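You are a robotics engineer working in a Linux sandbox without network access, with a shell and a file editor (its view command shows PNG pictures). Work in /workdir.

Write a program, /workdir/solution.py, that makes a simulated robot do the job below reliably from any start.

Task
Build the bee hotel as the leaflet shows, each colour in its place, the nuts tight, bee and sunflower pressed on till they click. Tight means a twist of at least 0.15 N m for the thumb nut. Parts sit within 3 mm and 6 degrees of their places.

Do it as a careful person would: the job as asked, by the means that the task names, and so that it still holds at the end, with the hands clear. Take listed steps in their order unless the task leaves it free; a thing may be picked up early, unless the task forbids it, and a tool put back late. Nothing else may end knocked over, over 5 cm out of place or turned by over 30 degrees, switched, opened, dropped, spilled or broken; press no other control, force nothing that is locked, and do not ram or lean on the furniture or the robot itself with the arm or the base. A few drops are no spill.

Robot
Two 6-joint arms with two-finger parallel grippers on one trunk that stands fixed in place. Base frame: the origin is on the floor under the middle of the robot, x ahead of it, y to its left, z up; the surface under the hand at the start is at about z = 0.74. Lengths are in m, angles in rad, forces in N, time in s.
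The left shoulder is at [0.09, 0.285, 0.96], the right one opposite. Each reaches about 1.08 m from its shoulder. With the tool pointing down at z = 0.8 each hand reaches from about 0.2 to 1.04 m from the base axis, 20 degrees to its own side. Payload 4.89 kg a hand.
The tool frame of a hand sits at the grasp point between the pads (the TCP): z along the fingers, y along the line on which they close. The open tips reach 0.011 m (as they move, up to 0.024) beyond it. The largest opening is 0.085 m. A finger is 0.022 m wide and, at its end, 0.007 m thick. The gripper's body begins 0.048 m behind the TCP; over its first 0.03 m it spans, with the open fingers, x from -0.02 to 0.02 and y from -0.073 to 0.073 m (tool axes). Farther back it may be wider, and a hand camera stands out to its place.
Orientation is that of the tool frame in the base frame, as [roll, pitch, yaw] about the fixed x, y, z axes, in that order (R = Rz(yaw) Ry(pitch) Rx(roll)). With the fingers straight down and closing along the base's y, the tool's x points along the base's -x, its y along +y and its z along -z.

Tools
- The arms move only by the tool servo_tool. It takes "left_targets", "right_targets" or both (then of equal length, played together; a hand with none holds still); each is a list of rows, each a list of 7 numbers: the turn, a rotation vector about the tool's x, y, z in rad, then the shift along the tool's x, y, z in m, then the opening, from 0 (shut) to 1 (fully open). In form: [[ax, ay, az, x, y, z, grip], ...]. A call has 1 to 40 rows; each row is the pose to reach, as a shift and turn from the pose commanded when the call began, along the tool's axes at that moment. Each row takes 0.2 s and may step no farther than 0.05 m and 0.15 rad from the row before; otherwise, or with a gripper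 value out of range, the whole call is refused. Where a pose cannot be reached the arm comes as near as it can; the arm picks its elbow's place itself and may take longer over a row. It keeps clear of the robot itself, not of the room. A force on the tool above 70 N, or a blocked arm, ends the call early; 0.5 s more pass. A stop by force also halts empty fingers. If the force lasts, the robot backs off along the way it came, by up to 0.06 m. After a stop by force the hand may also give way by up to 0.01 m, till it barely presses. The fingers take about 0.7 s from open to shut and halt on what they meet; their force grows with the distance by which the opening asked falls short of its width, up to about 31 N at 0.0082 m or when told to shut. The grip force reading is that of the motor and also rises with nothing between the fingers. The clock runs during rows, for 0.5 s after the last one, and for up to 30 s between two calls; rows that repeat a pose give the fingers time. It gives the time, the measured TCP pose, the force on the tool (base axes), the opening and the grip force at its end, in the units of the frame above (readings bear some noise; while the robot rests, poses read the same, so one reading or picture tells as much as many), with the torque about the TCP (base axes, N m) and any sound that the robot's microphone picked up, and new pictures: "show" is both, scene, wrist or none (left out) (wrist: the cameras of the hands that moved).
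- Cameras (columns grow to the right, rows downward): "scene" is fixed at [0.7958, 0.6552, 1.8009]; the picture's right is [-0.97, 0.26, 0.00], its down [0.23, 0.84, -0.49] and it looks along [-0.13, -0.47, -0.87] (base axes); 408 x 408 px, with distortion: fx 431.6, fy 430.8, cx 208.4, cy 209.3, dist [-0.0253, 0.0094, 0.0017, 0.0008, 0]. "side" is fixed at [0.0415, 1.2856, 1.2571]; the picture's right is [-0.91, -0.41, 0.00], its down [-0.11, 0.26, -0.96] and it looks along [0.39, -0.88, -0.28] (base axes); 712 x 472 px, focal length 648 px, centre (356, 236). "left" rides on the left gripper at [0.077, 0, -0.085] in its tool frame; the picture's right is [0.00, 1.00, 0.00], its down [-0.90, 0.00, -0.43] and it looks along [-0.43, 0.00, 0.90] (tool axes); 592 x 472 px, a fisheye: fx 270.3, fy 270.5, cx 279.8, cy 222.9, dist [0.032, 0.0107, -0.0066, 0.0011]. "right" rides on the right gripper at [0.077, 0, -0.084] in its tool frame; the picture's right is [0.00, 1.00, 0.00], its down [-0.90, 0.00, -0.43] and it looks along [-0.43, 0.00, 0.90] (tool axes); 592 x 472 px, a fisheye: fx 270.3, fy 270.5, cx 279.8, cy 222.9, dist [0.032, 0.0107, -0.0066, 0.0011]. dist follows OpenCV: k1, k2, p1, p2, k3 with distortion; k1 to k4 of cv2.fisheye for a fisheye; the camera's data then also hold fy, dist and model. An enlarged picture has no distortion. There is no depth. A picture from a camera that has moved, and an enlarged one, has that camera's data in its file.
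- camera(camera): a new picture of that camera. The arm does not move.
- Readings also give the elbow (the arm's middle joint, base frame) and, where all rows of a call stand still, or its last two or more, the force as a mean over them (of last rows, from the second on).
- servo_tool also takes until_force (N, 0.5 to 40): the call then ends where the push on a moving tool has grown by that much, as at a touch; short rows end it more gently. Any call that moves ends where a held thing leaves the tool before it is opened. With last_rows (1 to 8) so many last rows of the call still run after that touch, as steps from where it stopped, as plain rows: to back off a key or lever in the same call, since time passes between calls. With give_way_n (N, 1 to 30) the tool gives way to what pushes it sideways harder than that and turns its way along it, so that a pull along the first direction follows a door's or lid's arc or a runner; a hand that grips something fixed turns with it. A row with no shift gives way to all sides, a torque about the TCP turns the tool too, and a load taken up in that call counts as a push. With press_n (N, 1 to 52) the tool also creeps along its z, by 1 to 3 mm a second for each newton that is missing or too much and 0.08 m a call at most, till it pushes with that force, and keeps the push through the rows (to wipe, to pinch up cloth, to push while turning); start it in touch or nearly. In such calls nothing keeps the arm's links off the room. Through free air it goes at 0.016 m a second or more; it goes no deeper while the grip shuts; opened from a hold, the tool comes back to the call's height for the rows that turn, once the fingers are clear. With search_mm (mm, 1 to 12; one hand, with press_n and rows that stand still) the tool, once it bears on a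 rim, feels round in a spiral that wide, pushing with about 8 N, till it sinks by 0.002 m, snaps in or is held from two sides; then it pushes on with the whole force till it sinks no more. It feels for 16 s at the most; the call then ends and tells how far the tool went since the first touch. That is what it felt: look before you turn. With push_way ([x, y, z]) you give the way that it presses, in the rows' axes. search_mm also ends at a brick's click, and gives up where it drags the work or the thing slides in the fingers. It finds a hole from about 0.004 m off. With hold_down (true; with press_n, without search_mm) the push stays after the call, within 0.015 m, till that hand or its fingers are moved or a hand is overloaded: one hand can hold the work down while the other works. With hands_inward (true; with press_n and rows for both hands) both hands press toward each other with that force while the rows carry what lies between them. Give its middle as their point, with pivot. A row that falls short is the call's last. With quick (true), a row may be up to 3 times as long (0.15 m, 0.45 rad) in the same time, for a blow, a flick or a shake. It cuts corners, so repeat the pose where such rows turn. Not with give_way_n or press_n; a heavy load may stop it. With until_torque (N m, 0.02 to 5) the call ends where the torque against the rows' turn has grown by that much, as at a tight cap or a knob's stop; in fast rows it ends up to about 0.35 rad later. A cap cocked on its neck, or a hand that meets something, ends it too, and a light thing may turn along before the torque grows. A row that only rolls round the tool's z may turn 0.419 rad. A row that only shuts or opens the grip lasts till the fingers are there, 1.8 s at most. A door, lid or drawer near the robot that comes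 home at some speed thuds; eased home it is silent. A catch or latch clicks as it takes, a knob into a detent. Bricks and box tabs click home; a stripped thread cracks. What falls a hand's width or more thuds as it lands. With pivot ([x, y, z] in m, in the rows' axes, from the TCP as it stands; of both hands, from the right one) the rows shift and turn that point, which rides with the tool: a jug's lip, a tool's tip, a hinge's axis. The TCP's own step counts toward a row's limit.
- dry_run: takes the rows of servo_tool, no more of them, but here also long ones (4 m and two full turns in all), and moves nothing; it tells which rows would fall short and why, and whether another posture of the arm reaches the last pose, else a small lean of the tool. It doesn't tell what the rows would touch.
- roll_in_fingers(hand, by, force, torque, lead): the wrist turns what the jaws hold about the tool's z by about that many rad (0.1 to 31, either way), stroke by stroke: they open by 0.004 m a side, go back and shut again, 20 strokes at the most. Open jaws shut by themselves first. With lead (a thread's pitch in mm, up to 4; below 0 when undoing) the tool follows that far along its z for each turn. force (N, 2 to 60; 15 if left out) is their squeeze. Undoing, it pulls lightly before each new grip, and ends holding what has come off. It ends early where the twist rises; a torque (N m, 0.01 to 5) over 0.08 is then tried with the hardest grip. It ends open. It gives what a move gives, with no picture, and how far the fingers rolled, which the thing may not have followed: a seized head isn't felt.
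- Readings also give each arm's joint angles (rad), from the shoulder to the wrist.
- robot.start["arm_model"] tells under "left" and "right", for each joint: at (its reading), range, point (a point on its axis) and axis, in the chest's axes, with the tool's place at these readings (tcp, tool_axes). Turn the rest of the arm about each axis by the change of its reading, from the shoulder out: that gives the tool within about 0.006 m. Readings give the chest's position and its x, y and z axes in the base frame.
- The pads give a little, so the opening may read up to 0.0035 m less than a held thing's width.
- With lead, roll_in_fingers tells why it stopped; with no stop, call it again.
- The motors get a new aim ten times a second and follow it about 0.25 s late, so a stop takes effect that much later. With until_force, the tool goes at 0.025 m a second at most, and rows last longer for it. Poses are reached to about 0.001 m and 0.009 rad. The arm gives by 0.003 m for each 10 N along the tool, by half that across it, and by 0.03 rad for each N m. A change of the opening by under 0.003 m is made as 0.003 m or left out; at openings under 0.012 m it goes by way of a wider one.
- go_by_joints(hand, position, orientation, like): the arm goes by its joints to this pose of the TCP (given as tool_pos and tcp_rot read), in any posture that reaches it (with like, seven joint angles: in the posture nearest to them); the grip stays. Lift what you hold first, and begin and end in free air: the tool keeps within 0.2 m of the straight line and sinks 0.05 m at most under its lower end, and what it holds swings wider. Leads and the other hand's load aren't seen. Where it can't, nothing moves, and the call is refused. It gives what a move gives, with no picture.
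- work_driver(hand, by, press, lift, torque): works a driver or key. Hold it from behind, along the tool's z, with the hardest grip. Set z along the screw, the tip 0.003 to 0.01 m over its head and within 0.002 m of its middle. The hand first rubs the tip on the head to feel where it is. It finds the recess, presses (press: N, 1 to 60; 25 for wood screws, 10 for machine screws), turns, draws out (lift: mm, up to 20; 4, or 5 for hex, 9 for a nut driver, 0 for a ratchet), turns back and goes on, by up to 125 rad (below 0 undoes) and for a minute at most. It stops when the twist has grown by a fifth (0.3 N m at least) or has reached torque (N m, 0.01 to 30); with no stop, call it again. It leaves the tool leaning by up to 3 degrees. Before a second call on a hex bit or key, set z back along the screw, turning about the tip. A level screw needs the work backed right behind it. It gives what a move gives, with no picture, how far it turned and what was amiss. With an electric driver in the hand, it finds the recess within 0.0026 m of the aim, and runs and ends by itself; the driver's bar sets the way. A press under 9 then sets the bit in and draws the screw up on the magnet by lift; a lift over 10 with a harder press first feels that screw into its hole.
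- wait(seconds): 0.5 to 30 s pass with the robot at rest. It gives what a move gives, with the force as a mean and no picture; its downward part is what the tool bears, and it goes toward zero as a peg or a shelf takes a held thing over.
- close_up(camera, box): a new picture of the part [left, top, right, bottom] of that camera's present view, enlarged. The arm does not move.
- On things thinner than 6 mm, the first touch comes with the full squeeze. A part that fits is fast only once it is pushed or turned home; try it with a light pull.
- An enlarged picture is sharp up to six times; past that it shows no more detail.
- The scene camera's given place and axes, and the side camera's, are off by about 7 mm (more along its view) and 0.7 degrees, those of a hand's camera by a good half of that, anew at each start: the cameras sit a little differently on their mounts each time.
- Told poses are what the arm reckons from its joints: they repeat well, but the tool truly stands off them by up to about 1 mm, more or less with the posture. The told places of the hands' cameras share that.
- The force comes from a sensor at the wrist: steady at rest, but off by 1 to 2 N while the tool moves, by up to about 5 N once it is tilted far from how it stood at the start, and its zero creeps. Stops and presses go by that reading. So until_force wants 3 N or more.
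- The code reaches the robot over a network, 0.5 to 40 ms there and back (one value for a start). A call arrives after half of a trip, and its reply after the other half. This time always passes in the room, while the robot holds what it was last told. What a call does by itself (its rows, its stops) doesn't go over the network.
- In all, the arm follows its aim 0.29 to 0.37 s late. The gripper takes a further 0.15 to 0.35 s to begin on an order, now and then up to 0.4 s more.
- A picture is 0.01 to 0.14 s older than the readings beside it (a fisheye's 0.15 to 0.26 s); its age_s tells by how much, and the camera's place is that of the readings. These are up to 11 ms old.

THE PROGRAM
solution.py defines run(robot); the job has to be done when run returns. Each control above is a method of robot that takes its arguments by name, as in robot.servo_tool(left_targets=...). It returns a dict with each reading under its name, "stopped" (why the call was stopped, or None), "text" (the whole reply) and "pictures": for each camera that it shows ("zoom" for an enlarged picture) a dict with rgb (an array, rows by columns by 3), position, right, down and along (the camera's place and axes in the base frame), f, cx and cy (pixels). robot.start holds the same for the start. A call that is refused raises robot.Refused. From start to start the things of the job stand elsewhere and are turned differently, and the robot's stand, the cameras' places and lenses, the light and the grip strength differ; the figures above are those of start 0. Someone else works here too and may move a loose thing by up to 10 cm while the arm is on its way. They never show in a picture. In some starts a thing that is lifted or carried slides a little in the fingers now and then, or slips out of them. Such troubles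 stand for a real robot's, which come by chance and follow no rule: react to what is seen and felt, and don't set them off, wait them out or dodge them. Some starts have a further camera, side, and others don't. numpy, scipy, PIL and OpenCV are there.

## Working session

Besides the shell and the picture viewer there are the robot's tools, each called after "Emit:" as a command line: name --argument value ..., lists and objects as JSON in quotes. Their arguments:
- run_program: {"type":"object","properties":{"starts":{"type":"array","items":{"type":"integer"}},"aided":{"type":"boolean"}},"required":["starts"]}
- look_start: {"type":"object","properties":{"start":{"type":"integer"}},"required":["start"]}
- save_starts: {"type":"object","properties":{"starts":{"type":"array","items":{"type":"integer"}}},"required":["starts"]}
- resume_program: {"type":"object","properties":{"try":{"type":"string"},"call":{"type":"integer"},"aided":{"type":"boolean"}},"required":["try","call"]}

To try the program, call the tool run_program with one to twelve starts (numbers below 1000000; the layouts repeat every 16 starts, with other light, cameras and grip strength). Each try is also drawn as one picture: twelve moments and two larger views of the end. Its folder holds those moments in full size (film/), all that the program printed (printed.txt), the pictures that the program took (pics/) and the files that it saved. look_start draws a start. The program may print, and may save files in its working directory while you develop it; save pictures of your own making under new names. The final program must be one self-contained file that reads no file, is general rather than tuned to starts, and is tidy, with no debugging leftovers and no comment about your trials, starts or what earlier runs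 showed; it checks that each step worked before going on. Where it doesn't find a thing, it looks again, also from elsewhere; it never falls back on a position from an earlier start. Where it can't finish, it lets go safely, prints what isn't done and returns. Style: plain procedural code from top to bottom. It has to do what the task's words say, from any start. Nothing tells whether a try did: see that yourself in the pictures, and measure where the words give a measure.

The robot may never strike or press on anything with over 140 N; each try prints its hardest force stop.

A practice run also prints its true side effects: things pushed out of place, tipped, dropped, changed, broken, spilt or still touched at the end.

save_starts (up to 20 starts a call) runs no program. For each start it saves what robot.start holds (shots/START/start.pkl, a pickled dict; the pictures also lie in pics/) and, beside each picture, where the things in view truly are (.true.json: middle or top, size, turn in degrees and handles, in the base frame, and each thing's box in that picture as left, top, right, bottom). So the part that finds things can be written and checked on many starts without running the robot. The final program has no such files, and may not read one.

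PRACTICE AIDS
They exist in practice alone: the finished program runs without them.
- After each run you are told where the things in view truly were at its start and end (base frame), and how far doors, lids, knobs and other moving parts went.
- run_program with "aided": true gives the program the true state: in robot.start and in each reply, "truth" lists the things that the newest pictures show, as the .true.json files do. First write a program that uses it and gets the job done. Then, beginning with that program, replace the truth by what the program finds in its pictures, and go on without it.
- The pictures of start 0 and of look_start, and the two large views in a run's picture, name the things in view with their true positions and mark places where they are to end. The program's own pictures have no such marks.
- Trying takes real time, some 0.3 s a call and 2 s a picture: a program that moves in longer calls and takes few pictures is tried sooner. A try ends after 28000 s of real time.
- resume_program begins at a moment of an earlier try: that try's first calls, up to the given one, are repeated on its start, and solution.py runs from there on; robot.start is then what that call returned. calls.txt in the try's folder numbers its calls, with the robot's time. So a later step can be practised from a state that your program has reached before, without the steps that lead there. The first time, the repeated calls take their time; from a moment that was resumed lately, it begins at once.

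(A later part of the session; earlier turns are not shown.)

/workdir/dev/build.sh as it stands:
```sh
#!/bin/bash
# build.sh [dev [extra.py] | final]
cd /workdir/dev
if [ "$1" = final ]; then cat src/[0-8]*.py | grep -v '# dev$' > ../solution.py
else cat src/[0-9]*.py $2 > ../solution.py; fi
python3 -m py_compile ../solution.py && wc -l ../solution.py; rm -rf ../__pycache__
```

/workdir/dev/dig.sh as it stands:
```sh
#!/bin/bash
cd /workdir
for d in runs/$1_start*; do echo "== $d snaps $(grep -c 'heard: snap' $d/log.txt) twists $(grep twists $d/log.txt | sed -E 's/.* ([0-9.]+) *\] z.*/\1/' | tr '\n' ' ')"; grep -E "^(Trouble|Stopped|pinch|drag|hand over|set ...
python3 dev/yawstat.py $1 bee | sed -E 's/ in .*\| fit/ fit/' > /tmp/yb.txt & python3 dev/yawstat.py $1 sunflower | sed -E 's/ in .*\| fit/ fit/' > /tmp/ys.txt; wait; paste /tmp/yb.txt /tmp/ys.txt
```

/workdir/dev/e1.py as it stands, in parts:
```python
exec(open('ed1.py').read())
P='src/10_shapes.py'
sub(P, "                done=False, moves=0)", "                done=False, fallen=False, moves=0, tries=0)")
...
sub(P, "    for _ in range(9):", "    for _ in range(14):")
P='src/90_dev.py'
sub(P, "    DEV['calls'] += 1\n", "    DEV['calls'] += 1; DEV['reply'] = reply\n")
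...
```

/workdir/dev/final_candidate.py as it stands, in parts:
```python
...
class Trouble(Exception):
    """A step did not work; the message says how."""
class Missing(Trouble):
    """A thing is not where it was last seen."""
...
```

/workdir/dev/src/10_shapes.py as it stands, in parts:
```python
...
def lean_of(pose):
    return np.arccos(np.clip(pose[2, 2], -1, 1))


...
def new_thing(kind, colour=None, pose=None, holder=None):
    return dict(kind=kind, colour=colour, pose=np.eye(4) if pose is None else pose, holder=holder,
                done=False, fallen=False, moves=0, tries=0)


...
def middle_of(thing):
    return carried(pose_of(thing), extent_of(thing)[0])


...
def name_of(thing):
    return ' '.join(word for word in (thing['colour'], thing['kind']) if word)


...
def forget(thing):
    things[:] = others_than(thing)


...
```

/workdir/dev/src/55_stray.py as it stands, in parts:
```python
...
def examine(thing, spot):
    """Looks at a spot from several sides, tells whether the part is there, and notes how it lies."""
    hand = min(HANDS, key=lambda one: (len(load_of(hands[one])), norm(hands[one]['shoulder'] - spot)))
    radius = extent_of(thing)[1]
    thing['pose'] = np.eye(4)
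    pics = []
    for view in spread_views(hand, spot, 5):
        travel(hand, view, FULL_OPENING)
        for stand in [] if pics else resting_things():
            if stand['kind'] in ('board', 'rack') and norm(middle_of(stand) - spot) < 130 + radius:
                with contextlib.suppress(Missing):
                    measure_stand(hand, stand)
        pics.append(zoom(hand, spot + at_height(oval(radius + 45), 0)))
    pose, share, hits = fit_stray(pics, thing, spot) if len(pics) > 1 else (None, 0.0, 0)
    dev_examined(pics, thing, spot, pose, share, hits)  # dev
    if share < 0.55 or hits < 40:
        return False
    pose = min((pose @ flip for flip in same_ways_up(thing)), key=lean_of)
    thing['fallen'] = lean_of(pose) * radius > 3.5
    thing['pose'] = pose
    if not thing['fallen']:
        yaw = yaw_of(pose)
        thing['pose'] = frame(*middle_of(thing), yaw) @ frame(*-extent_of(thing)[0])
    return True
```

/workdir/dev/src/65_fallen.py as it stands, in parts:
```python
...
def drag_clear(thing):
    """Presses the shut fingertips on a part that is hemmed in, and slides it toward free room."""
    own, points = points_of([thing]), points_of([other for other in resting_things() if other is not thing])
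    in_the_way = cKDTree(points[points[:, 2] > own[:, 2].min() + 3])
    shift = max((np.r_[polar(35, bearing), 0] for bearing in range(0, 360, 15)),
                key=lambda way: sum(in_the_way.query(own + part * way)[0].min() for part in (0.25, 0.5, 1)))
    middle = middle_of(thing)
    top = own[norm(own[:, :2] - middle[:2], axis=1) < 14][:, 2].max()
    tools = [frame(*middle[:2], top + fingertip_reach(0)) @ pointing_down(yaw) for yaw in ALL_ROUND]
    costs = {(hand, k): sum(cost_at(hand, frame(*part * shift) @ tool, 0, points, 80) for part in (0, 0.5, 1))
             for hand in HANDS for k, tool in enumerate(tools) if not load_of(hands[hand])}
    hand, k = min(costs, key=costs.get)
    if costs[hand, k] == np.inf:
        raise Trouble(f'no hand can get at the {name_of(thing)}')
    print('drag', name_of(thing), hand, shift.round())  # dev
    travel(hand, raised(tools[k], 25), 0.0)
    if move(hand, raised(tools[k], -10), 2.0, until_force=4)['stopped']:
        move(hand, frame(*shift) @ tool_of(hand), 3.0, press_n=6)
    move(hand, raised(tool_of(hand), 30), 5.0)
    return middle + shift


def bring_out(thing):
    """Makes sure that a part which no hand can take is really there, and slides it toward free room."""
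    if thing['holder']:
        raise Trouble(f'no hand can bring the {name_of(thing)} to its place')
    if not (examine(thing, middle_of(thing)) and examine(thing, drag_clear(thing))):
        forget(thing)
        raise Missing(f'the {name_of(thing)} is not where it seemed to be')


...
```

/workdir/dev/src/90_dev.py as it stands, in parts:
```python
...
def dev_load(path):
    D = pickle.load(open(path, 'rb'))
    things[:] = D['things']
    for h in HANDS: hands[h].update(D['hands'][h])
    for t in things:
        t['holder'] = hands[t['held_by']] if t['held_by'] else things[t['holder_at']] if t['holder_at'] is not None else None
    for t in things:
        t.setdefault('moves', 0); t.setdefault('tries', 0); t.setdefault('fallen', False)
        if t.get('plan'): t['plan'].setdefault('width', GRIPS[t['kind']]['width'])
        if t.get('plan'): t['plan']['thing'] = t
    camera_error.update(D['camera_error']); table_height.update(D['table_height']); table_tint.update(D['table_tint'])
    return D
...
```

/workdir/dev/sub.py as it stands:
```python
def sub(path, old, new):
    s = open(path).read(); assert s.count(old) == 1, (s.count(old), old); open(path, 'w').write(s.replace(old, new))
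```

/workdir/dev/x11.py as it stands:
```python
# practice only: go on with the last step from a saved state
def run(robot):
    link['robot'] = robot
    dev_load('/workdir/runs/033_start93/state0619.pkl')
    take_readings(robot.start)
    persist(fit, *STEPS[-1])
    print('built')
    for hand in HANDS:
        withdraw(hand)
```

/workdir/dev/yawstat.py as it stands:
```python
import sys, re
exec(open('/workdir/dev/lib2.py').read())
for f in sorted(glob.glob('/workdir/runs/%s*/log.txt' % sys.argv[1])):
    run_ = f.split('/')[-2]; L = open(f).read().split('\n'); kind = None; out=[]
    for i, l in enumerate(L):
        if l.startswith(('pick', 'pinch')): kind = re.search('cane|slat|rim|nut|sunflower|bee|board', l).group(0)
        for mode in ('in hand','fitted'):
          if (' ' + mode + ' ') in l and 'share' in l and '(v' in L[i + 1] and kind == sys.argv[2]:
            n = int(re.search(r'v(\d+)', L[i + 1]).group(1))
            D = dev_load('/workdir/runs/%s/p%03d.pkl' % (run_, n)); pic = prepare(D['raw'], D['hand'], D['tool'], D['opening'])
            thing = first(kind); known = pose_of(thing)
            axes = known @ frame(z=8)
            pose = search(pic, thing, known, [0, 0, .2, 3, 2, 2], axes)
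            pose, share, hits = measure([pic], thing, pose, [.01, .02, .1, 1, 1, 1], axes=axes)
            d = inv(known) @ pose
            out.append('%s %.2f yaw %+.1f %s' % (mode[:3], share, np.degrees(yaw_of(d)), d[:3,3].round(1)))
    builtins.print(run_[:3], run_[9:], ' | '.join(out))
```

View /workdir/runs/034_start93/x005.jpg

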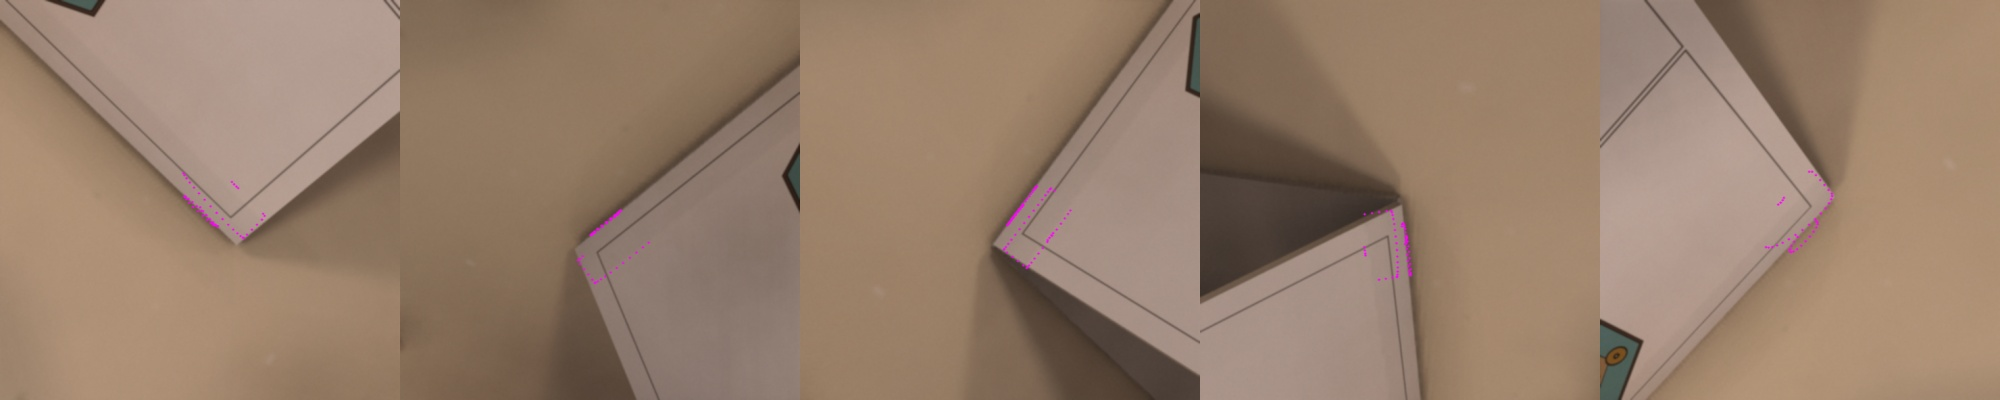

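```bash
cd /workdir; grep -h "  examine" runs/02[2-9]*/log.txt runs/03*/log.txt | awk '{k=$2; if ($3!="share") k=$3; for(i=1;i<=NF;i++) if($i=="share") print k, $(i+1), $(i+3)}' | sort -k1,1 -k2,2n | awk '{a[$1]=a[$1]" "$2"/"$3} END{for(k in a) print k":"a[k]}'
```

```text
slat: 0.08/32 0.08/43 0.13/65 0.13/71 0.14/76 0.20/88 0.26/61 0.32/181 0.34/183 0.34/201 0.69/263 0.82/444 0.82/447 0.83/431 0.88/329 0.90/515 0.93/502 0.94/407 0.95/367
nut: 0.24/123 0.32/145 0.50/222 0.58/248 0.70/306 0.71/249 0.72/223 0.75/143 0.76/142 0.77/146 0.77/147 0.78/273 0.79/148 0.81/154 0.82/151 0.84/159 0.84/159 0.84/160 0.85/156 0.86/164 0.86/380 0.87/160 0.87/165 0.87/381 0.87/383 0.87/384 0.88/167 0.88/386 0.88/388 0.89/169 0.89/170 0.89/352 0.89/370 0.89/390 0.90/154 0.90/171 0.90/171 0.90/397 0.90/398 0.91/357 0.92/157 0.92/391 0.92/405 0.93/327 0.93/370 0.94/178 0.94/325 0.95/228 0.95/326 0.95/334 0.95/377 0.95/379 0.95/381 0.96/329 0.96/331 0.96/331 0.96/335 0.96/337 0.96/337 0.96/420 0.97/332 0.97/333 0.97/339 0.97/341 0.97/384 0.98/336 0.98/339 0.98/344 0.98/344 0.98/344 0.98/390 0.99/339 0.99/345 0.99/345 0.99/345 0.99/346 0.99/346 0.99/346 0.99/346 0.99/347 0.99/347 0.99/348 0.99/348 0.99/348 0.99/348 0.99/348 0.99/394
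bee: 0.55/157 0.60/194 0.66/258 0.70/276 0.74/311 0.75/277 0.77/329 0.84/311 0.84/314 0.86/346 0.87/324 0.87/352 0.90/243 0.90/270 0.90/275 0.91/357 0.91/358 0.91/360 0.92/281 0.92/283 0.92/365 0.92/367 0.92/368 0.93/228 0.93/283 0.93/285 0.93/365 0.93/367 0.93/370 0.93/370 0.94/283 0.94/369 0.94/370 0.94/372 0.94/373 0.94/374 0.94/374 0.94/374 0.94/375 0.94/377 0.95/289 0.95/293
rim: 0.08/100 0.15/213 0.19/284 0.20/287 0.28/383 0.29/402 0.55/904 0.56/924 0.57/929 0.57/936 0.57/937 0.58/948 0.58/952 0.58/958 0.60/986 0.67/1097 0.69/1139 0.70/1149 0.71/1166 0.76/1237 0.78/1276 0.80/1324 0.81/1327 0.82/1354 0.84/1375 0.88/1445 0.91/1494 0.91/1497 0.91/1500 0.92/1462 0.92/1512 0.93/1532
cane: 0.00/0 0.27/20 0.40/53 0.45/50 0.47/54 0.48/160 0.49/143 0.76/402 0.79/342 0.80/333 0.81/352 0.81/352 0.81/352 0.82/358 0.82/363 0.82/384 0.83/384 0.86/389 0.89/386 0.92/291 0.92/487 0.94/499 0.96/508 0.97/513 0.97/514 0.97/516 0.98/518 0.98/519 0.98/521 0.99/347 0.99/523 0.99/524 0.99/525 0.99/525
sunflower: 0.57/181 0.58/179 0.60/265 0.62/198 0.62/279 0.65/203 0.65/204 0.68/289 0.77/209 0.86/255 0.87/414 0.88/407 0.89/413 0.90/404 0.90/405 0.91/405 0.91/408 0.92/400 0.92/411 0.92/413 0.92/414 0.92/417 0.93/396 0.93/398 0.93/399 0.93/402 0.93/412 0.93/415 0.93/417 0.93/418 0.93/418 0.93/419 0.93/420 0.94/418 0.94/421 0.94/426 0.95/403
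```

```bash
cd /workdir/dev; grep -n "def new_thing" -A6 src/10_shapes.py; python3 - <<'EOF'
from sub import sub
sub('src/65_fallen.py', '''    """Makes sure that a part which no hand can take is really there, and slides it toward free room."""
    if thing['holder']:
        raise Trouble(f'no hand can bring the {name_of(thing)} to its place')
    if not (examine(thing, middle_of(thing)) and examine(thing, drag_clear(thing))):
        forget(thing)
        raise Missing(f'the {name_of(thing)} is not where it seemed to be')
''', '''    """Slides a part that no hand can take toward free room; one seen only from afar is first searched for anew."""
    if thing['holder']:
        raise Trouble(f'no hand can bring the {name_of(thing)} to its place')
    if not (thing['examined'] and examine(thing, drag_clear(thing))):
        forget(thing)
        raise Missing(f'the {name_of(thing)} cannot be taken where it seemed to be')
''')
sub('src/65_fallen.py', """raise Trouble(f'no hand can get at the""", """raise Missing(f'no hand can get at the""")
sub('src/55_stray.py', """    thing['fallen'] = lean_of(pose) * radius > 3.5
    thing['pose'] = pose
""", """    thing.update(pose=pose, fallen=lean_of(pose) * radius > 3.5, examined=True)
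""")
sub('src/10_shapes.py', "fallen=False", "fallen=False, examined=False")
sub('src/90_dev.py', "t.setdefault('fallen', False)", "t.setdefault('fallen', False); t.setdefault('examined', False)")
EOF
grep -n "def new_thing" -A6 src/10_shapes.py; ./build.sh dev x11.py
```

```text
201:def new_thing(kind, colour=None, pose=None, holder=None):
202-    return dict(kind=kind, colour=colour, pose=np.eye(4) if pose is None else pose, holder=holder,
203-                done=False, fallen=False, moves=0, tries=0)
204-
205-
206-def pose_of(thing):
207-    return thing['pose'] if thing['holder'] is None else pose_of(thing['holder']) @ thing['pose']
201:def new_thing(kind, colour=None, pose=None, holder=None):
202-    return dict(kind=kind, colour=colour, pose=np.eye(4) if pose is None else pose, holder=holder,
203-                done=False, fallen=False, examined=False, moves=0, tries=0)
204-
205-
206-def pose_of(thing):
207-    return thing['pose'] if thing['holder'] is None else pose_of(thing['holder']) @ thing['pose']
1975 ../solution.py
```

Emit:
resume_program --try "033_start93" --call 619

```text
start 93: the program ran to its end; ended at 1534 s after 58 calls; force stops 0; side effects: none; picture: runs/035_start93/film.png
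truly, at the start (base frame, m): hexagon back board middle [0.843, -0.085, 0.785], turned 87.0 degrees; brown bamboo cane middle [0.817, 0.354, 0.767], turned -74.0 degrees; beige bamboo cane middle [0.613, -0.065, 0.767], turned -128.0 degrees; green bamboo cane middle [0.894, 0.202, 0.767], turned 44.0 degrees; beige bamboo cane middle [0.607, 0.166, 0.767], turned -20.0 degrees; green bamboo cane middle [0.722, 0.414, 0.767], turned -15.0 degrees; beige bamboo cane middle [0.85, 0.438, 0.767], turned -94.0 degrees; green bamboo cane middle [0.883, 0.311, 0.767], turned 69.0 degrees; yellow wall slat middle [0.713, 0.081, 0.781], turned -61.0 degrees; yellow wall slat middle [0.75, 0.102, 0.781], turned -61.0 degrees; yellow wall slat middle [0.786, 0.122, 0.781], turned -61.0 degrees; white wall slat middle [0.7, -0.242, 0.781], turned -110.0 degrees; white wall slat middle [0.74, -0.256, 0.781], turned -110.0 degrees; white wall slat middle [0.779, -0.27, 0.781], turned -110.0 degrees; hexagon rim middle [0.668, -0.481, 0.747], turned 30.0 degrees; thumb nut middle [1.003, 0.239, 0.747], turned -173.0 degrees
truly, at the end (base frame, m): hexagon back board middle [0.781, -0.075, 0.785], turned 84.0 degrees; brown bamboo cane middle [0.794, -0.076, 0.783], turned -94.0 degrees; beige bamboo cane middle [0.767, -0.088, 0.783], turned -120.0 degrees; green bamboo cane middle [0.82, -0.064, 0.783], turned -15.0 degrees; beige bamboo cane middle [0.798, -0.047, 0.783], turned -131.0 degrees; green bamboo cane middle [0.771, -0.059, 0.783], turned -72.0 degrees; beige bamboo cane middle [0.817, -0.093, 0.783], turned -129.0 degrees; green bamboo cane middle [0.792, -0.105, 0.783], turned 74.0 degrees; yellow wall slat middle [0.801, -0.011, 0.779], turned 174.0 degrees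; yellow wall slat middle [0.735, -0.103, 0.779], turned -66.0 degrees; yellow wall slat middle [0.848, -0.115, 0.779], turned 54.0 degrees; white wall slat middle [0.742, -0.037, 0.779], turned -126.0 degrees; white wall slat middle [0.788, -0.141, 0.779], turned -6.0 degrees; white wall slat middle [0.854, -0.05, 0.779], turned 114.0 degrees; hexagon rim middle [0.794, -0.075, 0.819], turned 84.0 degrees; thumb nut middle [0.83, -0.026, 0.828], turned 63.0 degrees
```

```bash
cd /workdir; cat runs/035_start93/log.txt | cut -c1-160 | grep -v "(v" | head -50; dev/build.sh final && python3 dev/lint.py; cp solution.py dev/final_candidate.py; dev/build.sh dev
```

```text
Trouble: the bee cannot be taken where it seemed to be.
  [state at call 0]
  find board 0.39 [792. -73.] 84.0
  find yellow rack 0.85 [748. 102.] -61.0
  find white rack 0.89 [ 738. -257.] -110.0
  stray bee [ 939. -347.  747.] 0.07
  shares [0.86 0.45 0.45 0.56 0.86 0.45 0.45 0.56 0.47 0.31 0.4  0.51 0.85 0.52 0.39 0.56 0.85 0.52 0.39 0.55 0.49 0.53 0.46 0.51 0.41 0.4  0.49 0.53 0.41 0.4  
  examine bee share 0.85 hits 342 middle [ 945.2 -352.4    7. ] lean 0.02 up in part [-0.01  0.01  1.  ] (x017 call 38)
pick bee right 0.0 5.1 True [ 945. -352.]
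  shares [0.94 0.94 0.46]  locate bee score 0.99 share 0.94 hits 75 [-0.49 -0.38  0.56] 0.7
  shares [0.82 0.81 0.41]  locate bee score 0.91 share 0.82 hits 66 [ 0.15  0.04 -0.02] -0.1
  shut 18.8 41.2 [-0.6 -0.4 -1.3] [-0.04 -0.17 -0.62]
  in hand share 0.90 hits 45 [0.01 0.23 0.53] [0.001  0.0159 0.0057]
  hotel share 0.93 hits 354 [ 2.11 -1.91  0.88] -0.04 [-0.0032  0.0034]
  lowered False [ 0.18 -0.31 10.28] [-0.8 -0.4 -1.6]
  lowered False [-0.07 -0.01  0.08] [-1.  -0.6  2.7]
  turn angle -0.5
    [call 52] heard: snap
  fitted share 0.84 hits 54 [ 1.42 -0.   -0.37] [0.84 0.84]
  turn angle -0.5
built
1861 ../solution.py
1966 ../solution.py
```

Emit:
run_program --starts '[94,95,96,97,98,99,100,109]'

```text
start 94: the program ran to its end; ended at 1267 s after 547 calls; force stops 0; side effects: none; picture: runs/036_start94/film.png
truly, at the start (base frame, m): hexagon back board middle [0.818, -0.165, 0.785], turned -79.0 degrees; brown bamboo cane middle [0.741, 0.26, 0.767], turned -4.0 degrees; beige bamboo cane middle [0.904, 0.213, 0.767], turned 107.0 degrees; green bamboo cane middle [0.57, 0.35, 0.767], turned -20.0 degrees; beige bamboo cane middle [0.645, 0.058, 0.767], turned -99.0 degrees; green bamboo cane middle [0.891, 0.094, 0.767], turned -61.0 degrees; beige bamboo cane middle [0.86, 0.002, 0.767], turned -88.0 degrees; green bamboo cane middle [0.624, -0.058, 0.767], turned -118.0 degrees; yellow wall slat middle [0.72, 0.083, 0.781], turned -90.0 degrees; yellow wall slat middle [0.762, 0.084, 0.781], turned -90.0 degrees; yellow wall slat middle [0.804, 0.084, 0.781], turned -90.0 degrees; white wall slat middle [0.776, -0.355, 0.781], turned -93.0 degrees; white wall slat middle [0.818, -0.357, 0.781], turned -93.0 degrees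; white wall slat middle [0.86, -0.359, 0.781], turned -93.0 degrees; hexagon rim middle [0.782, -0.551, 0.747], turned 44.0 degrees; thumb nut middle [0.852, 0.186, 0.747], turned 91.0 degrees
truly, at the end (base frame, m): hexagon back board middle [0.816, -0.165, 0.785], turned -78.0 degrees; brown bamboo cane middle [0.803, -0.168, 0.783], turned -49.0 degrees; beige bamboo cane middle [0.776, -0.159, 0.783], turned 89.0 degrees; green bamboo cane middle [0.83, -0.177, 0.783], turned 93.0 degrees; beige bamboo cane middle [0.809, -0.196, 0.783], turned -9.0 degrees; green bamboo cane middle [0.781, -0.187, 0.783], turned -51.0 degrees; beige bamboo cane middle [0.825, -0.149, 0.783], turned -31.0 degrees; green bamboo cane middle [0.797, -0.139, 0.783], turned 156.0 degrees; yellow wall slat middle [0.816, -0.232, 0.779], turned 12.0 degrees; yellow wall slat middle [0.852, -0.124, 0.779], turned 131.0 degrees; yellow wall slat middle [0.741, -0.148, 0.779], turned -108.0 degrees; white wall slat middle [0.865, -0.189, 0.779], turned 72.0 degrees; white wall slat middle [0.79, -0.104, 0.779], turned -168.0 degrees; white wall slat middle [0.755, -0.211, 0.779], turned -48.0 degrees; hexagon rim middle [0.803, -0.168, 0.819], turned -78.0 degrees; thumb nut middle [0.762, -0.122, 0.828], turned 72.0 degrees

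start 95: the program ran to its end; ended at 1215 s after 532 calls; force stops 0; side effects: none; picture: runs/036_start95/film.png
truly, at the start (base frame, m): hexagon back board middle [0.662, -0.106, 0.785], turned -85.0 degrees; brown bamboo cane middle [0.945, 0.151, 0.767], turned -70.0 degrees; beige bamboo cane middle [0.774, 0.028, 0.767], turned -83.0 degrees; green bamboo cane middle [0.707, 0.207, 0.767], turned -8.0 degrees; beige bamboo cane middle [0.857, 0.319, 0.767], turned -70.0 degrees; green bamboo cane middle [0.85, 0.04, 0.767], turned -27.0 degrees; beige bamboo cane middle [0.558, 0.313, 0.767], turned 147.0 degrees; green bamboo cane middle [0.874, 0.16, 0.767], turned 27.0 degrees; yellow wall slat middle [0.616, 0.1, 0.781], turned -90.0 degrees; yellow wall slat middle [0.658, 0.1, 0.781], turned -90.0 degrees; yellow wall slat middle [0.7, 0.1, 0.781], turned -90.0 degrees; white wall slat middle [0.699, -0.301, 0.781], turned -90.0 degrees; white wall slat middle [0.741, -0.301, 0.781], turned -90.0 degrees; white wall slat middle [0.783, -0.3, 0.781], turned -90.0 degrees; hexagon rim middle [0.852, -0.472, 0.747], turned 90.0 degrees; thumb nut middle [0.49, 0.072, 0.747], turned 85.0 degrees
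truly, at the end (base frame, m): hexagon back board middle [0.662, -0.107, 0.785], turned -85.0 degrees; brown bamboo cane middle [0.649, -0.108, 0.783], turned -35.0 degrees; beige bamboo cane middle [0.673, -0.092, 0.783], turned 146.0 degrees; green bamboo cane middle [0.675, -0.121, 0.783], turned 150.0 degrees; beige bamboo cane middle [0.622, -0.097, 0.783], turned -95.0 degrees; green bamboo cane middle [0.647, -0.079, 0.783], turned -122.0 degrees; beige bamboo cane middle [0.651, -0.137, 0.783], turned -119.0 degrees; green bamboo cane middle [0.626, -0.125, 0.783], turned 92.0 degrees; yellow wall slat middle [0.654, -0.174, 0.779], turned 5.0 degrees; yellow wall slat middle [0.703, -0.071, 0.779], turned 125.0 degrees; yellow wall slat middle [0.59, -0.08, 0.779], turned -115.0 degrees; white wall slat middle [0.708, -0.136, 0.779], turned 65.0 degrees; white wall slat middle [0.644, -0.043, 0.779], turned -175.0 degrees; white wall slat middle [0.595, -0.146, 0.779], turned -55.0 degrees; hexagon rim middle [0.649, -0.108, 0.819], turned -86.0 degrees; thumb nut middle [0.71, -0.103, 0.828], turned -36.0 degrees

start 96: the program ran to its end; ended at 1307 s after 573 calls; force stops 0; side effects: none; picture: runs/036_start96/film.png
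truly, at the start (base frame, m): hexagon back board middle [0.478, -0.015, 0.785], turned 99.0 degrees; brown bamboo cane middle [0.801, 0.171, 0.767], turned 94.0 degrees; beige bamboo cane middle [0.724, 0.496, 0.767], turned 24.0 degrees; green bamboo cane middle [0.839, 0.285, 0.767], turned -66.0 degrees; beige bamboo cane middle [0.705, 0.413, 0.767], turned 133.0 degrees; green bamboo cane middle [0.452, 0.12, 0.767], turned -70.0 degrees; beige bamboo cane middle [0.739, -0.07, 0.767], turned -67.0 degrees; green bamboo cane middle [0.647, 0.432, 0.767], turned 101.0 degrees; yellow wall slat middle [0.616, 0.15, 0.781], turned -90.0 degrees; yellow wall slat middle [0.658, 0.15, 0.781], turned -90.0 degrees; yellow wall slat middle [0.7, 0.15, 0.781], turned -90.0 degrees; white wall slat middle [0.598, -0.182, 0.781], turned -95.0 degrees; white wall slat middle [0.639, -0.185, 0.781], turned -95.0 degrees; white wall slat middle [0.681, -0.188, 0.781], turned -95.0 degrees; hexagon rim middle [0.889, -0.457, 0.747], turned -28.0 degrees; thumb nut middle [0.806, 0.11, 0.747], turned -76.0 degrees
truly, at the end (base frame, m): hexagon back board middle [0.475, -0.019, 0.785], turned 99.0 degrees; brown bamboo cane middle [0.487, -0.017, 0.783], turned 91.0 degrees; beige bamboo cane middle [0.465, -0.035, 0.783], turned 46.0 degrees; green bamboo cane middle [0.51, 0.001, 0.783], turned 169.0 degrees; beige bamboo cane middle [0.483, 0.012, 0.783], turned 64.0 degrees; green bamboo cane middle [0.46, -0.007, 0.783], turned -55.0 degrees; beige bamboo cane middle [0.514, -0.027, 0.783], turned 78.0 degrees; green bamboo cane middle [0.492, -0.046, 0.783], turned 136.0 degrees; yellow wall slat middle [0.477, 0.048, 0.779], turned -171.0 degrees; yellow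 wall slat middle [0.436, -0.058, 0.779], turned -51.0 degrees; yellow wall slat middle [0.549, -0.041, 0.779], turned 69.0 degrees; white wall slat middle [0.426, 0.006, 0.779], turned -111.0 degrees; white wall slat middle [0.497, -0.082, 0.779], turned 9.0 degrees; white wall slat middle [0.538, 0.024, 0.779], turned 129.0 degrees; hexagon rim middle [0.488, -0.017, 0.819], turned 99.0 degrees; thumb nut middle [0.51, 0.04, 0.828], turned 170.0 degrees

start 97: the program ran to its end; ended at 1247 s after 528 calls; force stops 0; side effects: none; picture: runs/036_start97/film.png
truly, at the start (base frame, m): hexagon back board middle [0.736, -0.084, 0.785], turned -108.0 degrees; brown bamboo cane middle [0.847, 0.102, 0.767], turned -25.0 degrees; beige bamboo cane middle [0.951, 0.268, 0.767], turned 29.0 degrees; green bamboo cane middle [0.807, 0.231, 0.767], turned -48.0 degrees; beige bamboo cane middle [0.724, 0.289, 0.767], turned -85.0 degrees; green bamboo cane middle [0.587, 0.101, 0.767], turned 112.0 degrees; beige bamboo cane middle [0.85, 0.279, 0.767], turned 94.0 degrees; green bamboo cane middle [0.788, 0.373, 0.767], turned 150.0 degrees; yellow wall slat middle [0.682, 0.11, 0.781], turned -90.0 degrees; yellow wall slat middle [0.724, 0.11, 0.781], turned -90.0 degrees; yellow wall slat middle [0.766, 0.11, 0.781], turned -90.0 degrees; white wall slat middle [0.719, -0.324, 0.781], turned -67.0 degrees; white wall slat middle [0.758, -0.308, 0.781], turned -67.0 degrees; white wall slat middle [0.797, -0.292, 0.781], turned -67.0 degrees; hexagon rim middle [0.909, -0.552, 0.747], turned 90.0 degrees; thumb nut middle [0.624, 0.251, 0.747], turned 99.0 degrees
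truly, at the end (base frame, m): hexagon back board middle [0.735, -0.082, 0.785], turned -109.0 degrees; brown bamboo cane middle [0.722, -0.078, 0.783], turned -29.0 degrees; beige bamboo cane middle [0.704, -0.055, 0.783], turned -140.0 degrees; green bamboo cane middle [0.694, -0.083, 0.783], turned -63.0 degrees; beige bamboo cane middle [0.714, -0.105, 0.783], turned -14.0 degrees; green bamboo cane middle [0.743, -0.1, 0.783], turned 174.0 degrees; beige bamboo cane middle [0.752, -0.072, 0.783], turned -120.0 degrees; green bamboo cane middle [0.732, -0.05, 0.783], turned 47.0 degrees; yellow wall slat middle [0.702, -0.14, 0.779], turned -19.0 degrees; yellow wall slat middle [0.787, -0.065, 0.779], turned 101.0 degrees; yellow wall slat middle [0.68, -0.028, 0.779], turned -138.0 degrees; white wall slat middle [0.766, -0.127, 0.779], turned 41.0 degrees; white wall slat middle [0.744, -0.016, 0.779], turned 161.0 degrees; white wall slat middle [0.659, -0.09, 0.779], turned -79.0 degrees; hexagon rim middle [0.723, -0.077, 0.819], turned -109.0 degrees; thumb nut middle [0.781, -0.098, 0.828], turned 147.0 degrees

start 98: the program ran to its end; ended at 1322 s after 563 calls; force stops 0; side effects: none; picture: runs/036_start98/film.png
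truly, at the start (base frame, m): hexagon back board middle [0.627, -0.027, 0.785], turned 100.0 degrees; brown bamboo cane middle [0.758, 0.373, 0.767], turned 111.0 degrees; beige bamboo cane middle [0.856, 0.001, 0.767], turned -165.0 degrees; green bamboo cane middle [0.702, 0.364, 0.767], turned 78.0 degrees; beige bamboo cane middle [0.608, 0.141, 0.767], turned -85.0 degrees; green bamboo cane middle [0.67, 0.315, 0.767], turned -152.0 degrees; beige bamboo cane middle [0.868, 0.301, 0.767], turned 166.0 degrees; green bamboo cane middle [1.02, 0.232, 0.767], turned 73.0 degrees; yellow wall slat middle [0.726, 0.21, 0.781], turned -124.0 degrees; yellow wall slat middle [0.761, 0.186, 0.781], turned -124.0 degrees; yellow wall slat middle [0.795, 0.162, 0.781], turned -124.0 degrees; white wall slat middle [0.802, -0.199, 0.781], turned -88.0 degrees; white wall slat middle [0.844, -0.198, 0.781], turned -88.0 degrees; white wall slat middle [0.886, -0.196, 0.781], turned -88.0 degrees; hexagon rim middle [0.94, -0.417, 0.747], turned -24.0 degrees; thumb nut middle [0.929, 0.237, 0.747], turned 71.0 degrees
truly, at the end (base frame, m): hexagon back board middle [0.625, -0.029, 0.785], turned 100.0 degrees; brown bamboo cane middle [0.638, -0.026, 0.783], turned 47.0 degrees; beige bamboo cane middle [0.616, -0.046, 0.783], turned -34.0 degrees; green bamboo cane middle [0.644, -0.056, 0.783], turned 123.0 degrees; beige bamboo cane middle [0.633, 0.002, 0.783], turned -151.0 degrees; green bamboo cane middle [0.611, -0.017, 0.783], turned 126.0 degrees; beige bamboo cane middle [0.665, -0.036, 0.783], turned 147.0 degrees; green bamboo cane middle [0.66, -0.008, 0.783], turned -48.0 degrees; yellow wall slat middle [0.626, 0.037, 0.779], turned -169.0 degrees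; yellow wall slat middle [0.588, -0.069, 0.779], turned -50.0 degrees; yellow wall slat middle [0.7, -0.049, 0.779], turned 71.0 degrees; white wall slat middle [0.576, -0.005, 0.779], turned -110.0 degrees; white wall slat middle [0.65, -0.091, 0.779], turned 10.0 degrees; white wall slat middle [0.688, 0.015, 0.779], turned 130.0 degrees; hexagon rim middle [0.638, -0.027, 0.819], turned 101.0 degrees; thumb nut middle [0.659, 0.031, 0.828], turned -70.0 degrees

start 99: the program ran to its end; ended at 1175 s after 517 calls; force stops 0; side effects: none; picture: runs/036_start99/film.png
truly, at the start (base frame, m): hexagon back board middle [0.542, -0.041, 0.785], turned 85.0 degrees; brown bamboo cane middle [0.673, 0.319, 0.767], turned -123.0 degrees; beige bamboo cane middle [0.645, 0.392, 0.767], turned -27.0 degrees; green bamboo cane middle [0.923, 0.225, 0.767], turned 161.0 degrees; beige bamboo cane middle [0.591, 0.113, 0.767], turned -25.0 degrees; green bamboo cane middle [0.577, 0.188, 0.767], turned -180.0 degrees; beige bamboo cane middle [0.44, 0.403, 0.767], turned -5.0 degrees; green bamboo cane middle [0.83, 0.374, 0.767], turned -25.0 degrees; yellow wall slat middle [0.667, 0.171, 0.781], turned -94.0 degrees; yellow wall slat middle [0.709, 0.168, 0.781], turned -94.0 degrees; yellow wall slat middle [0.751, 0.165, 0.781], turned -94.0 degrees; white wall slat middle [0.744, -0.135, 0.781], turned -76.0 degrees; white wall slat middle [0.785, -0.125, 0.781], turned -76.0 degrees; white wall slat middle [0.825, -0.114, 0.781], turned -76.0 degrees; hexagon rim middle [0.685, -0.447, 0.747], turned 6.0 degrees; thumb nut middle [0.808, 0.05, 0.747], turned 179.0 degrees
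truly, at the end (base frame, m): hexagon back board middle [0.542, -0.034, 0.785], turned 85.0 degrees; brown bamboo cane middle [0.556, -0.036, 0.783], turned -98.0 degrees; beige bamboo cane middle [0.578, -0.052, 0.783], turned -74.0 degrees; green bamboo cane middle [0.581, -0.024, 0.783], turned 58.0 degrees; beige bamboo cane middle [0.528, -0.048, 0.783], turned -60.0 degrees; green bamboo cane middle [0.531, -0.019, 0.783], turned 158.0 degrees; beige bamboo cane middle [0.558, -0.006, 0.783], turned -115.0 degrees; green bamboo cane middle [0.553, -0.064, 0.783], turned 24.0 degrees; yellow wall slat middle [0.561, 0.03, 0.779], turned 174.0 degrees; yellow wall slat middle [0.496, -0.062, 0.779], turned -65.0 degrees; yellow wall slat middle [0.608, -0.073, 0.779], turned 54.0 degrees; white wall slat middle [0.502, 0.003, 0.779], turned -125.0 degrees; white wall slat middle [0.549, -0.1, 0.779], turned -5.0 degrees; white wall slat middle [0.615, -0.008, 0.779], turned 114.0 degrees; hexagon rim middle [0.556, -0.035, 0.819], turned 85.0 degrees; thumb nut middle [0.581, -0.091, 0.828], turned -122.0 degrees

start 100: the program ran to its end; ended at 1209 s after 525 calls; force stops 0; side effects: none; picture: runs/036_start100/film.png
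truly, at the start (base frame, m): hexagon back board middle [0.727, -0.211, 0.785], turned -97.0 degrees; brown bamboo cane middle [0.971, 0.182, 0.767], turned 155.0 degrees; beige bamboo cane middle [0.95, 0.049, 0.767], turned 178.0 degrees; green bamboo cane middle [0.882, -0.083, 0.767], turned 17.0 degrees; beige bamboo cane middle [0.637, 0.182, 0.767], turned 79.0 degrees; green bamboo cane middle [0.554, 0.016, 0.767], turned 138.0 degrees; beige bamboo cane middle [0.915, 0.097, 0.767], turned -22.0 degrees; green bamboo cane middle [0.824, 0.157, 0.767], turned 4.0 degrees; yellow wall slat middle [0.677, -0.002, 0.781], turned -78.0 degrees; yellow wall slat middle [0.718, 0.007, 0.781], turned -78.0 degrees; yellow wall slat middle [0.759, 0.016, 0.781], turned -78.0 degrees; white wall slat middle [0.621, -0.389, 0.781], turned -105.0 degrees; white wall slat middle [0.662, -0.4, 0.781], turned -105.0 degrees; white wall slat middle [0.703, -0.411, 0.781], turned -105.0 degrees; hexagon rim middle [0.871, -0.652, 0.747], turned -43.0 degrees; thumb nut middle [0.582, 0.139, 0.747], turned -22.0 degrees
truly, at the end (base frame, m): hexagon back board middle [0.725, -0.211, 0.785], turned -98.0 degrees; brown bamboo cane middle [0.712, -0.209, 0.783], turned 133.0 degrees; beige bamboo cane middle [0.688, -0.191, 0.783], turned 165.0 degrees; green bamboo cane middle [0.685, -0.22, 0.783], turned 19.0 degrees; beige bamboo cane middle [0.709, -0.237, 0.783], turned 131.0 degrees; green bamboo cane middle [0.735, -0.227, 0.783], turned -153.0 degrees; beige bamboo cane middle [0.738, -0.198, 0.783], turned 45.0 degrees; green bamboo cane middle [0.716, -0.18, 0.783], turned -78.0 degrees; yellow wall slat middle [0.703, -0.273, 0.779], turned -8.0 degrees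; yellow wall slat middle [0.772, -0.184, 0.779], turned 112.0 degrees; yellow wall slat middle [0.661, -0.168, 0.779], turned -127.0 degrees; white wall slat middle [0.764, -0.249, 0.779], turned 52.0 degrees; white wall slat middle [0.721, -0.144, 0.779], turned 172.0 degrees; white wall slat middle [0.652, -0.234, 0.779], turned -68.0 degrees; hexagon rim middle [0.712, -0.209, 0.819], turned -97.0 degrees; thumb nut middle [0.773, -0.217, 0.828], turned 43.0 degrees

start 109: the program ran to its end; ended at 1370 s after 593 calls; force stops 0; side effects: none; picture: runs/036_start109/film.png
truly, at the start (base frame, m): hexagon back board middle [0.843, -0.085, 0.785], turned 87.0 degrees; brown bamboo cane middle [0.817, 0.354, 0.767], turned -74.0 degrees; beige bamboo cane middle [0.613, -0.065, 0.767], turned -128.0 degrees; green bamboo cane middle [0.894, 0.202, 0.767], turned 44.0 degrees; beige bamboo cane middle [0.607, 0.166, 0.767], turned -20.0 degrees; green bamboo cane middle [0.722, 0.414, 0.767], turned -15.0 degrees; beige bamboo cane middle [0.85, 0.438, 0.767], turned -94.0 degrees; green bamboo cane middle [0.883, 0.311, 0.767], turned 69.0 degrees; yellow wall slat middle [0.713, 0.081, 0.781], turned -61.0 degrees; yellow wall slat middle [0.75, 0.102, 0.781], turned -61.0 degrees; yellow wall slat middle [0.786, 0.122, 0.781], turned -61.0 degrees; white wall slat middle [0.7, -0.242, 0.781], turned -110.0 degrees; white wall slat middle [0.74, -0.256, 0.781], turned -110.0 degrees; white wall slat middle [0.779, -0.27, 0.781], turned -110.0 degrees; hexagon rim middle [0.668, -0.481, 0.747], turned 30.0 degrees; thumb nut middle [1.003, 0.239, 0.747], turned -173.0 degrees
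truly, at the end (base frame, m): hexagon back board middle [0.779, -0.076, 0.785], turned 85.0 degrees; brown bamboo cane middle [0.791, -0.077, 0.783], turned -64.0 degrees; beige bamboo cane middle [0.765, -0.09, 0.783], turned -118.0 degrees; green bamboo cane middle [0.819, -0.065, 0.783], turned -19.0 degrees; beige bamboo cane middle [0.794, -0.048, 0.783], turned -130.0 degrees; green bamboo cane middle [0.768, -0.06, 0.783], turned -76.0 degrees; beige bamboo cane middle [0.815, -0.094, 0.783], turned -129.0 degrees; green bamboo cane middle [0.789, -0.106, 0.783], turned 84.0 degrees; yellow wall slat middle [0.797, -0.012, 0.779], turned 175.0 degrees; yellow wall slat middle [0.732, -0.105, 0.779], turned -65.0 degrees; yellow wall slat middle [0.845, -0.115, 0.779], turned 55.0 degrees; white wall slat middle [0.738, -0.04, 0.779], turned -125.0 degrees; white wall slat middle [0.786, -0.142, 0.779], turned -5.0 degrees; white wall slat middle [0.851, -0.05, 0.779], turned 115.0 degrees; hexagon rim middle [0.792, -0.077, 0.819], turned 85.0 degrees; thumb nut middle [0.827, -0.027, 0.828], turned 36.0 degrees
```

```bash
cd /workdir; dev/dig.sh 036 2>&1 | cut -c1-220; grep -H "turn angle" runs/036*/log.txt | sed -E 's/runs.036_//; s/.log.txt//; s/ +turn angle//' | tr '\n' ';'; ls runs/036_start94 | grep -vE '^(p[0-9]|v[0-9]|state|x[0-9]|ex)' ; ls runs/036_start94/pics | tail -3; ls runs/036_start94/film | head -20; cat runs/036_start94/printed.txt
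```

```text
== runs/036_start100 snaps 2 twists 0.29 0.27 0.24 
set down nut [613. 175. 739.]
The bee hotel is built.
== runs/036_start109 snaps 2 twists 0.29 0.24 0.29 
draw board [-64.  11.]
set down yellow slat [580. 200. 739.]
set down nut [603.  25. 739.]
set down nut [603.  25. 739.]
The bee hotel is built.
== runs/036_start94 snaps 2 twists 0.28 0.21 0.28 0.29 
set down nut [628. -50. 739.]
The bee hotel is built.
== runs/036_start95 snaps 2 twists 0.28 0.23 0.31 
The bee hotel is built.
== runs/036_start96 snaps 2 twists 0.26 0.24 0.26 0.22 
Trouble: the nut is not where it was.
  examine nut share 0.99 hits 346 middle [798.2  37.7   6.5] lean 0.01 (x133 call 467)
The bee hotel is built.
== runs/036_start97 snaps 2 twists 0.35 0.22 0.26 
set down nut [553. 200. 738.]
The bee hotel is built.
== runs/036_start98 snaps 2 twists 0.23 0.22 0.32 
Trouble: the bee is not where it was.
  examine bee share 0.94 hits 374 middle [ 517.3 -320.7    7.6] lean 0.02 (x146 call 542)
The bee hotel is built.
== runs/036_start99 snaps 2 twists 0.25 0.21 0.25 
The bee hotel is built.
036 100 fit 0.91 yaw +0.8 [ 0.   0.1 -0. ]	036 100 fit 0.97 yaw -1.0 [-0.3 -0.1 -0.3]
036 109 fit 0.88 yaw +0.2 [ 1.1 -0.3  0.2]	036 109 fit 0.98 yaw -0.2 [-0.2 -0.   0. ]
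036 94 fit 0.86 yaw +0.2 [1.  0.4 0.2]	036 94 fit 0.96 yaw +0.2 [-0.6 -0.1 -0. ]
036 95 fit 0.80 yaw -0.9 [-0.4 -0.   0.1]	036 95 fit 0.97 yaw -0.4 [-0.5  0.2 -0.6]
036 96 fit 0.90 yaw +0.0 [ 0.1  0.1 -0.3]	036 96 fit 0.97 yaw -0.3 [-0.5 -0.4  0.2]
036 97 fit 0.94 yaw +0.2 [ 0.3 -0.5  0.4]	036 97 fit 0.97 yaw -0.5 [-0.2 -0.3 -0.4]
036 98 fit 0.91 yaw +0.4 [1.  0.1 0.1]	036 98 fit 0.98 yaw -0.1 [ 0.4 -0.1 -0.2]
036 99 fit 0.91 yaw -0.3 [ 1.7 -0.8  0.1]	036 99 fit 0.97 yaw +0.5 [-0.3 -0.2 -0.2]
start100: 1.0;start100: 0.2;start109: 0.6;start109: 0.5;start94: 0.1;start94: 0.2;start95: -0.0;start95: -0.9;start96: 0.1;start96: -0.0;start97: 0.7;start97: 0.2;start98: 1.0;start98: 0.3;start99: 0.6;start99: -0.4;calls.txt
film
film.png
log.txt
pics
printed.txt
solution.py
599_zoom.png
600_zoom.json
600_zoom.png
00_0s.png
01_38s.png
02_85s.png
03_151s.png
04_224s.png
05_313s.png
06_400s.png
07_558s.png
08_771s.png
09_952s.png
10_1114s.png
11_1267s.png
```

```bash
cd /workdir; grep -il crack runs/03*/log.txt runs/02[7-9]*/log.txt; dev/build.sh final; grep -niE "trial|start [0-9]|run [0-9]|debug|truth|practice|earlier|pickle|open\(" solution.py; sed -n '1,135p' solution.py
```

```text
1861 ../solution.py
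"""Builds the bee hotel: canes, wall slats, rim, thumb nuts, sunflower and bee.

Lengths are in mm and poses are 4 x 4 matrices in the base frame; only the calls to the
robot use metres. A thing's own frame has its origin under its middle, with z up.
"""
import contextlib
import itertools

import cv2
import numpy as np
from numpy.linalg import inv, norm
from scipy.ndimage import gaussian_filter
from scipy.optimize import differential_evolution
from scipy.spatial import ConvexHull, cKDTree
from scipy.spatial.transform import Rotation

HANDS = ('left', 'right')
UP = np.array([0.0, 0.0, 1.0])


# ---------------------------------------------------------------- geometry

def frame(x=0.0, y=0.0, z=0.0, yaw=0.0):
    c, s = np.cos(yaw), np.sin(yaw)
    return np.array([[c, -s, 0, x], [s, c, 0, y], [0, 0, 1, z], [0, 0, 0, 1.0]])


def twist(six):
    """The pose that turns by six[:3] (a rotation vector) and shifts by six[3:]."""
    pose = np.eye(4)
    pose[:3, :3] = Rotation.from_rotvec(six[:3]).as_matrix()
    pose[:3, 3] = six[3:]
    return pose


def carried(pose, points):
    return points @ pose[:3, :3].T + pose[:3, 3]


def raised(pose, height):
    return frame(z=height) @ pose


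def yaw_of(pose):
    return np.arctan2(pose[1, 0], pose[0, 0])


def lean_of(pose):
    return np.arccos(np.clip(pose[2, 2], -1, 1))


def wrapped(angle):
    return (angle + np.pi) % (2 * np.pi) - np.pi


def polar(radius, degrees):
    return radius * np.cos(np.radians(degrees)), radius * np.sin(np.radians(degrees))


def oval(a, b=None, at=(0, 0), turn=0.0, corners=32):
    t = np.arange(corners) * 2 * np.pi / corners
    return np.c_[a * np.cos(t), (b or a) * np.sin(t)] @ frame(yaw=turn)[:2, :2].T + at


def hexagon(apothem):
    return oval(apothem / np.cos(np.pi / 6), turn=np.pi / 6, corners=6)


def oblong(x0, x1, y0, y1):
    return np.array([[x0, y0], [x1, y0], [x1, y1], [x0, y1]], float)


def at_height(outline, z):
    return np.c_[outline, np.full(len(outline), float(z))]


def along(path, gap):
    """Evenly spread points on a closed path, and the path's direction at each."""
    points, ways = [], []
    for a, b in zip(path, np.roll(path, -1, 0)):
        count = max(1 if len(path) > 6 else 6, round(norm(b - a) / gap))
        points.append(a + np.outer((np.arange(count) + 0.5) / count, b - a))
        ways.append(np.tile((b - a) / norm(b - a), (count, 1)))
    return np.vstack(points), np.vstack(ways)


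def body(outline, z0, z1, top=None):
    """A convex body: its faces, for sight lines, and points all over it, for clearances."""
    low, high = at_height(outline, z0), at_height(outline if top is None else top, z1)
    faces = np.unique(ConvexHull(np.vstack([low, high])).equations.round(5), axis=0)
    rings = [low + (high - low) * t for t in np.linspace(0, 1, int((z1 - z0) / 9) + 2)]
    rings += [high.mean(0) + (high - high.mean(0)) * t for t in (0.25, 0.5, 0.75)]
    points = np.vstack([np.vstack([ring, along(ring, 5)[0]]) for ring in rings])
    keep = np.unique((points / 3).round(), axis=0, return_index=True)[1]
    return dict(faces=faces, points=points[keep], corners=np.vstack([low, high]))


def hidden(points, eye, pose, bodies, margin):
    """Which points the bodies, grown by the margin, hide from the eye."""
    points, eye = carried(inv(pose), points), carried(inv(pose), eye)
    result = np.zeros(len(points), bool)
    for one in bodies:
        normals, offsets = one['faces'][:, :3], one['faces'][:, 3]
        rate = (eye - points) @ normals.T + 1e-9
        t = (margin - offsets - points @ normals.T) / rate
        result |= np.where(rate < 0, t, 0).max(1).clip(0) < np.where(rate > 0, t, 1).min(1)
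    return result


# ---------------------------------------------------------------- the kit
# bodies: convex pieces.  walls: upright outlines, seen as silhouettes.  lines: edges between
# two colours.  paint: (colour, weight, outline, height), with weights below 0 for "not here".

STUD_RADIUS = 61.5
STUD_ANGLES = (90, 210, 330)
SOCKETS = [(0, 0)] + [polar(29, a) for a in range(0, 360, 60)]
STUDS = [polar(STUD_RADIUS, a) for a in STUD_ANGLES]
PEGS = [polar(STUD_RADIUS, a) for a in (30, 150)]
SLAT = np.array([[-40, -5], [40, -5], [34.3, 5], [-34.3, 5]])
WINGS = [oval(7.5, 3.6, (-1, 4.8 * side), -0.48 * side, 20) for side in (1, -1)]
PETALS = np.array([polar(r, a + b) for a in range(0, 360, 36)
                   for r, b in ((18.8, 0), (16.6, 10.5), (13.9, 18), (16.6, 25.5))])
RIM_SIDES = [np.vstack([np.roll(hexagon(78), -k, 0)[:2], np.roll(hexagon(46), -k, 0)[1::-1]])
             for k in range(6)]

SHAPES = {
    'cane': dict(
        bodies=[body(oval(11.8, corners=16), 0.8, 53.6)],
        walls=[(oval(11.8), 0.8, 53.6)],
        lines=[at_height(oval(5), z) for z in (0, 55)],
        paint=[('own', 0.6, oval(8), 55), ('own', 0.2, oval(8), 38), ('own', 0.2, oval(8), 20),
               ('own', -0.3, oval(1.5), 55), ('own', -0.5, oval(16), 55)]),
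    'slat': dict(
        bodies=[body(SLAT, 0, 66)],
        walls=[(SLAT, 0, 66)],
```

```bash
cd /workdir; dev/build.sh dev
```

```text
1966 ../solution.py
```

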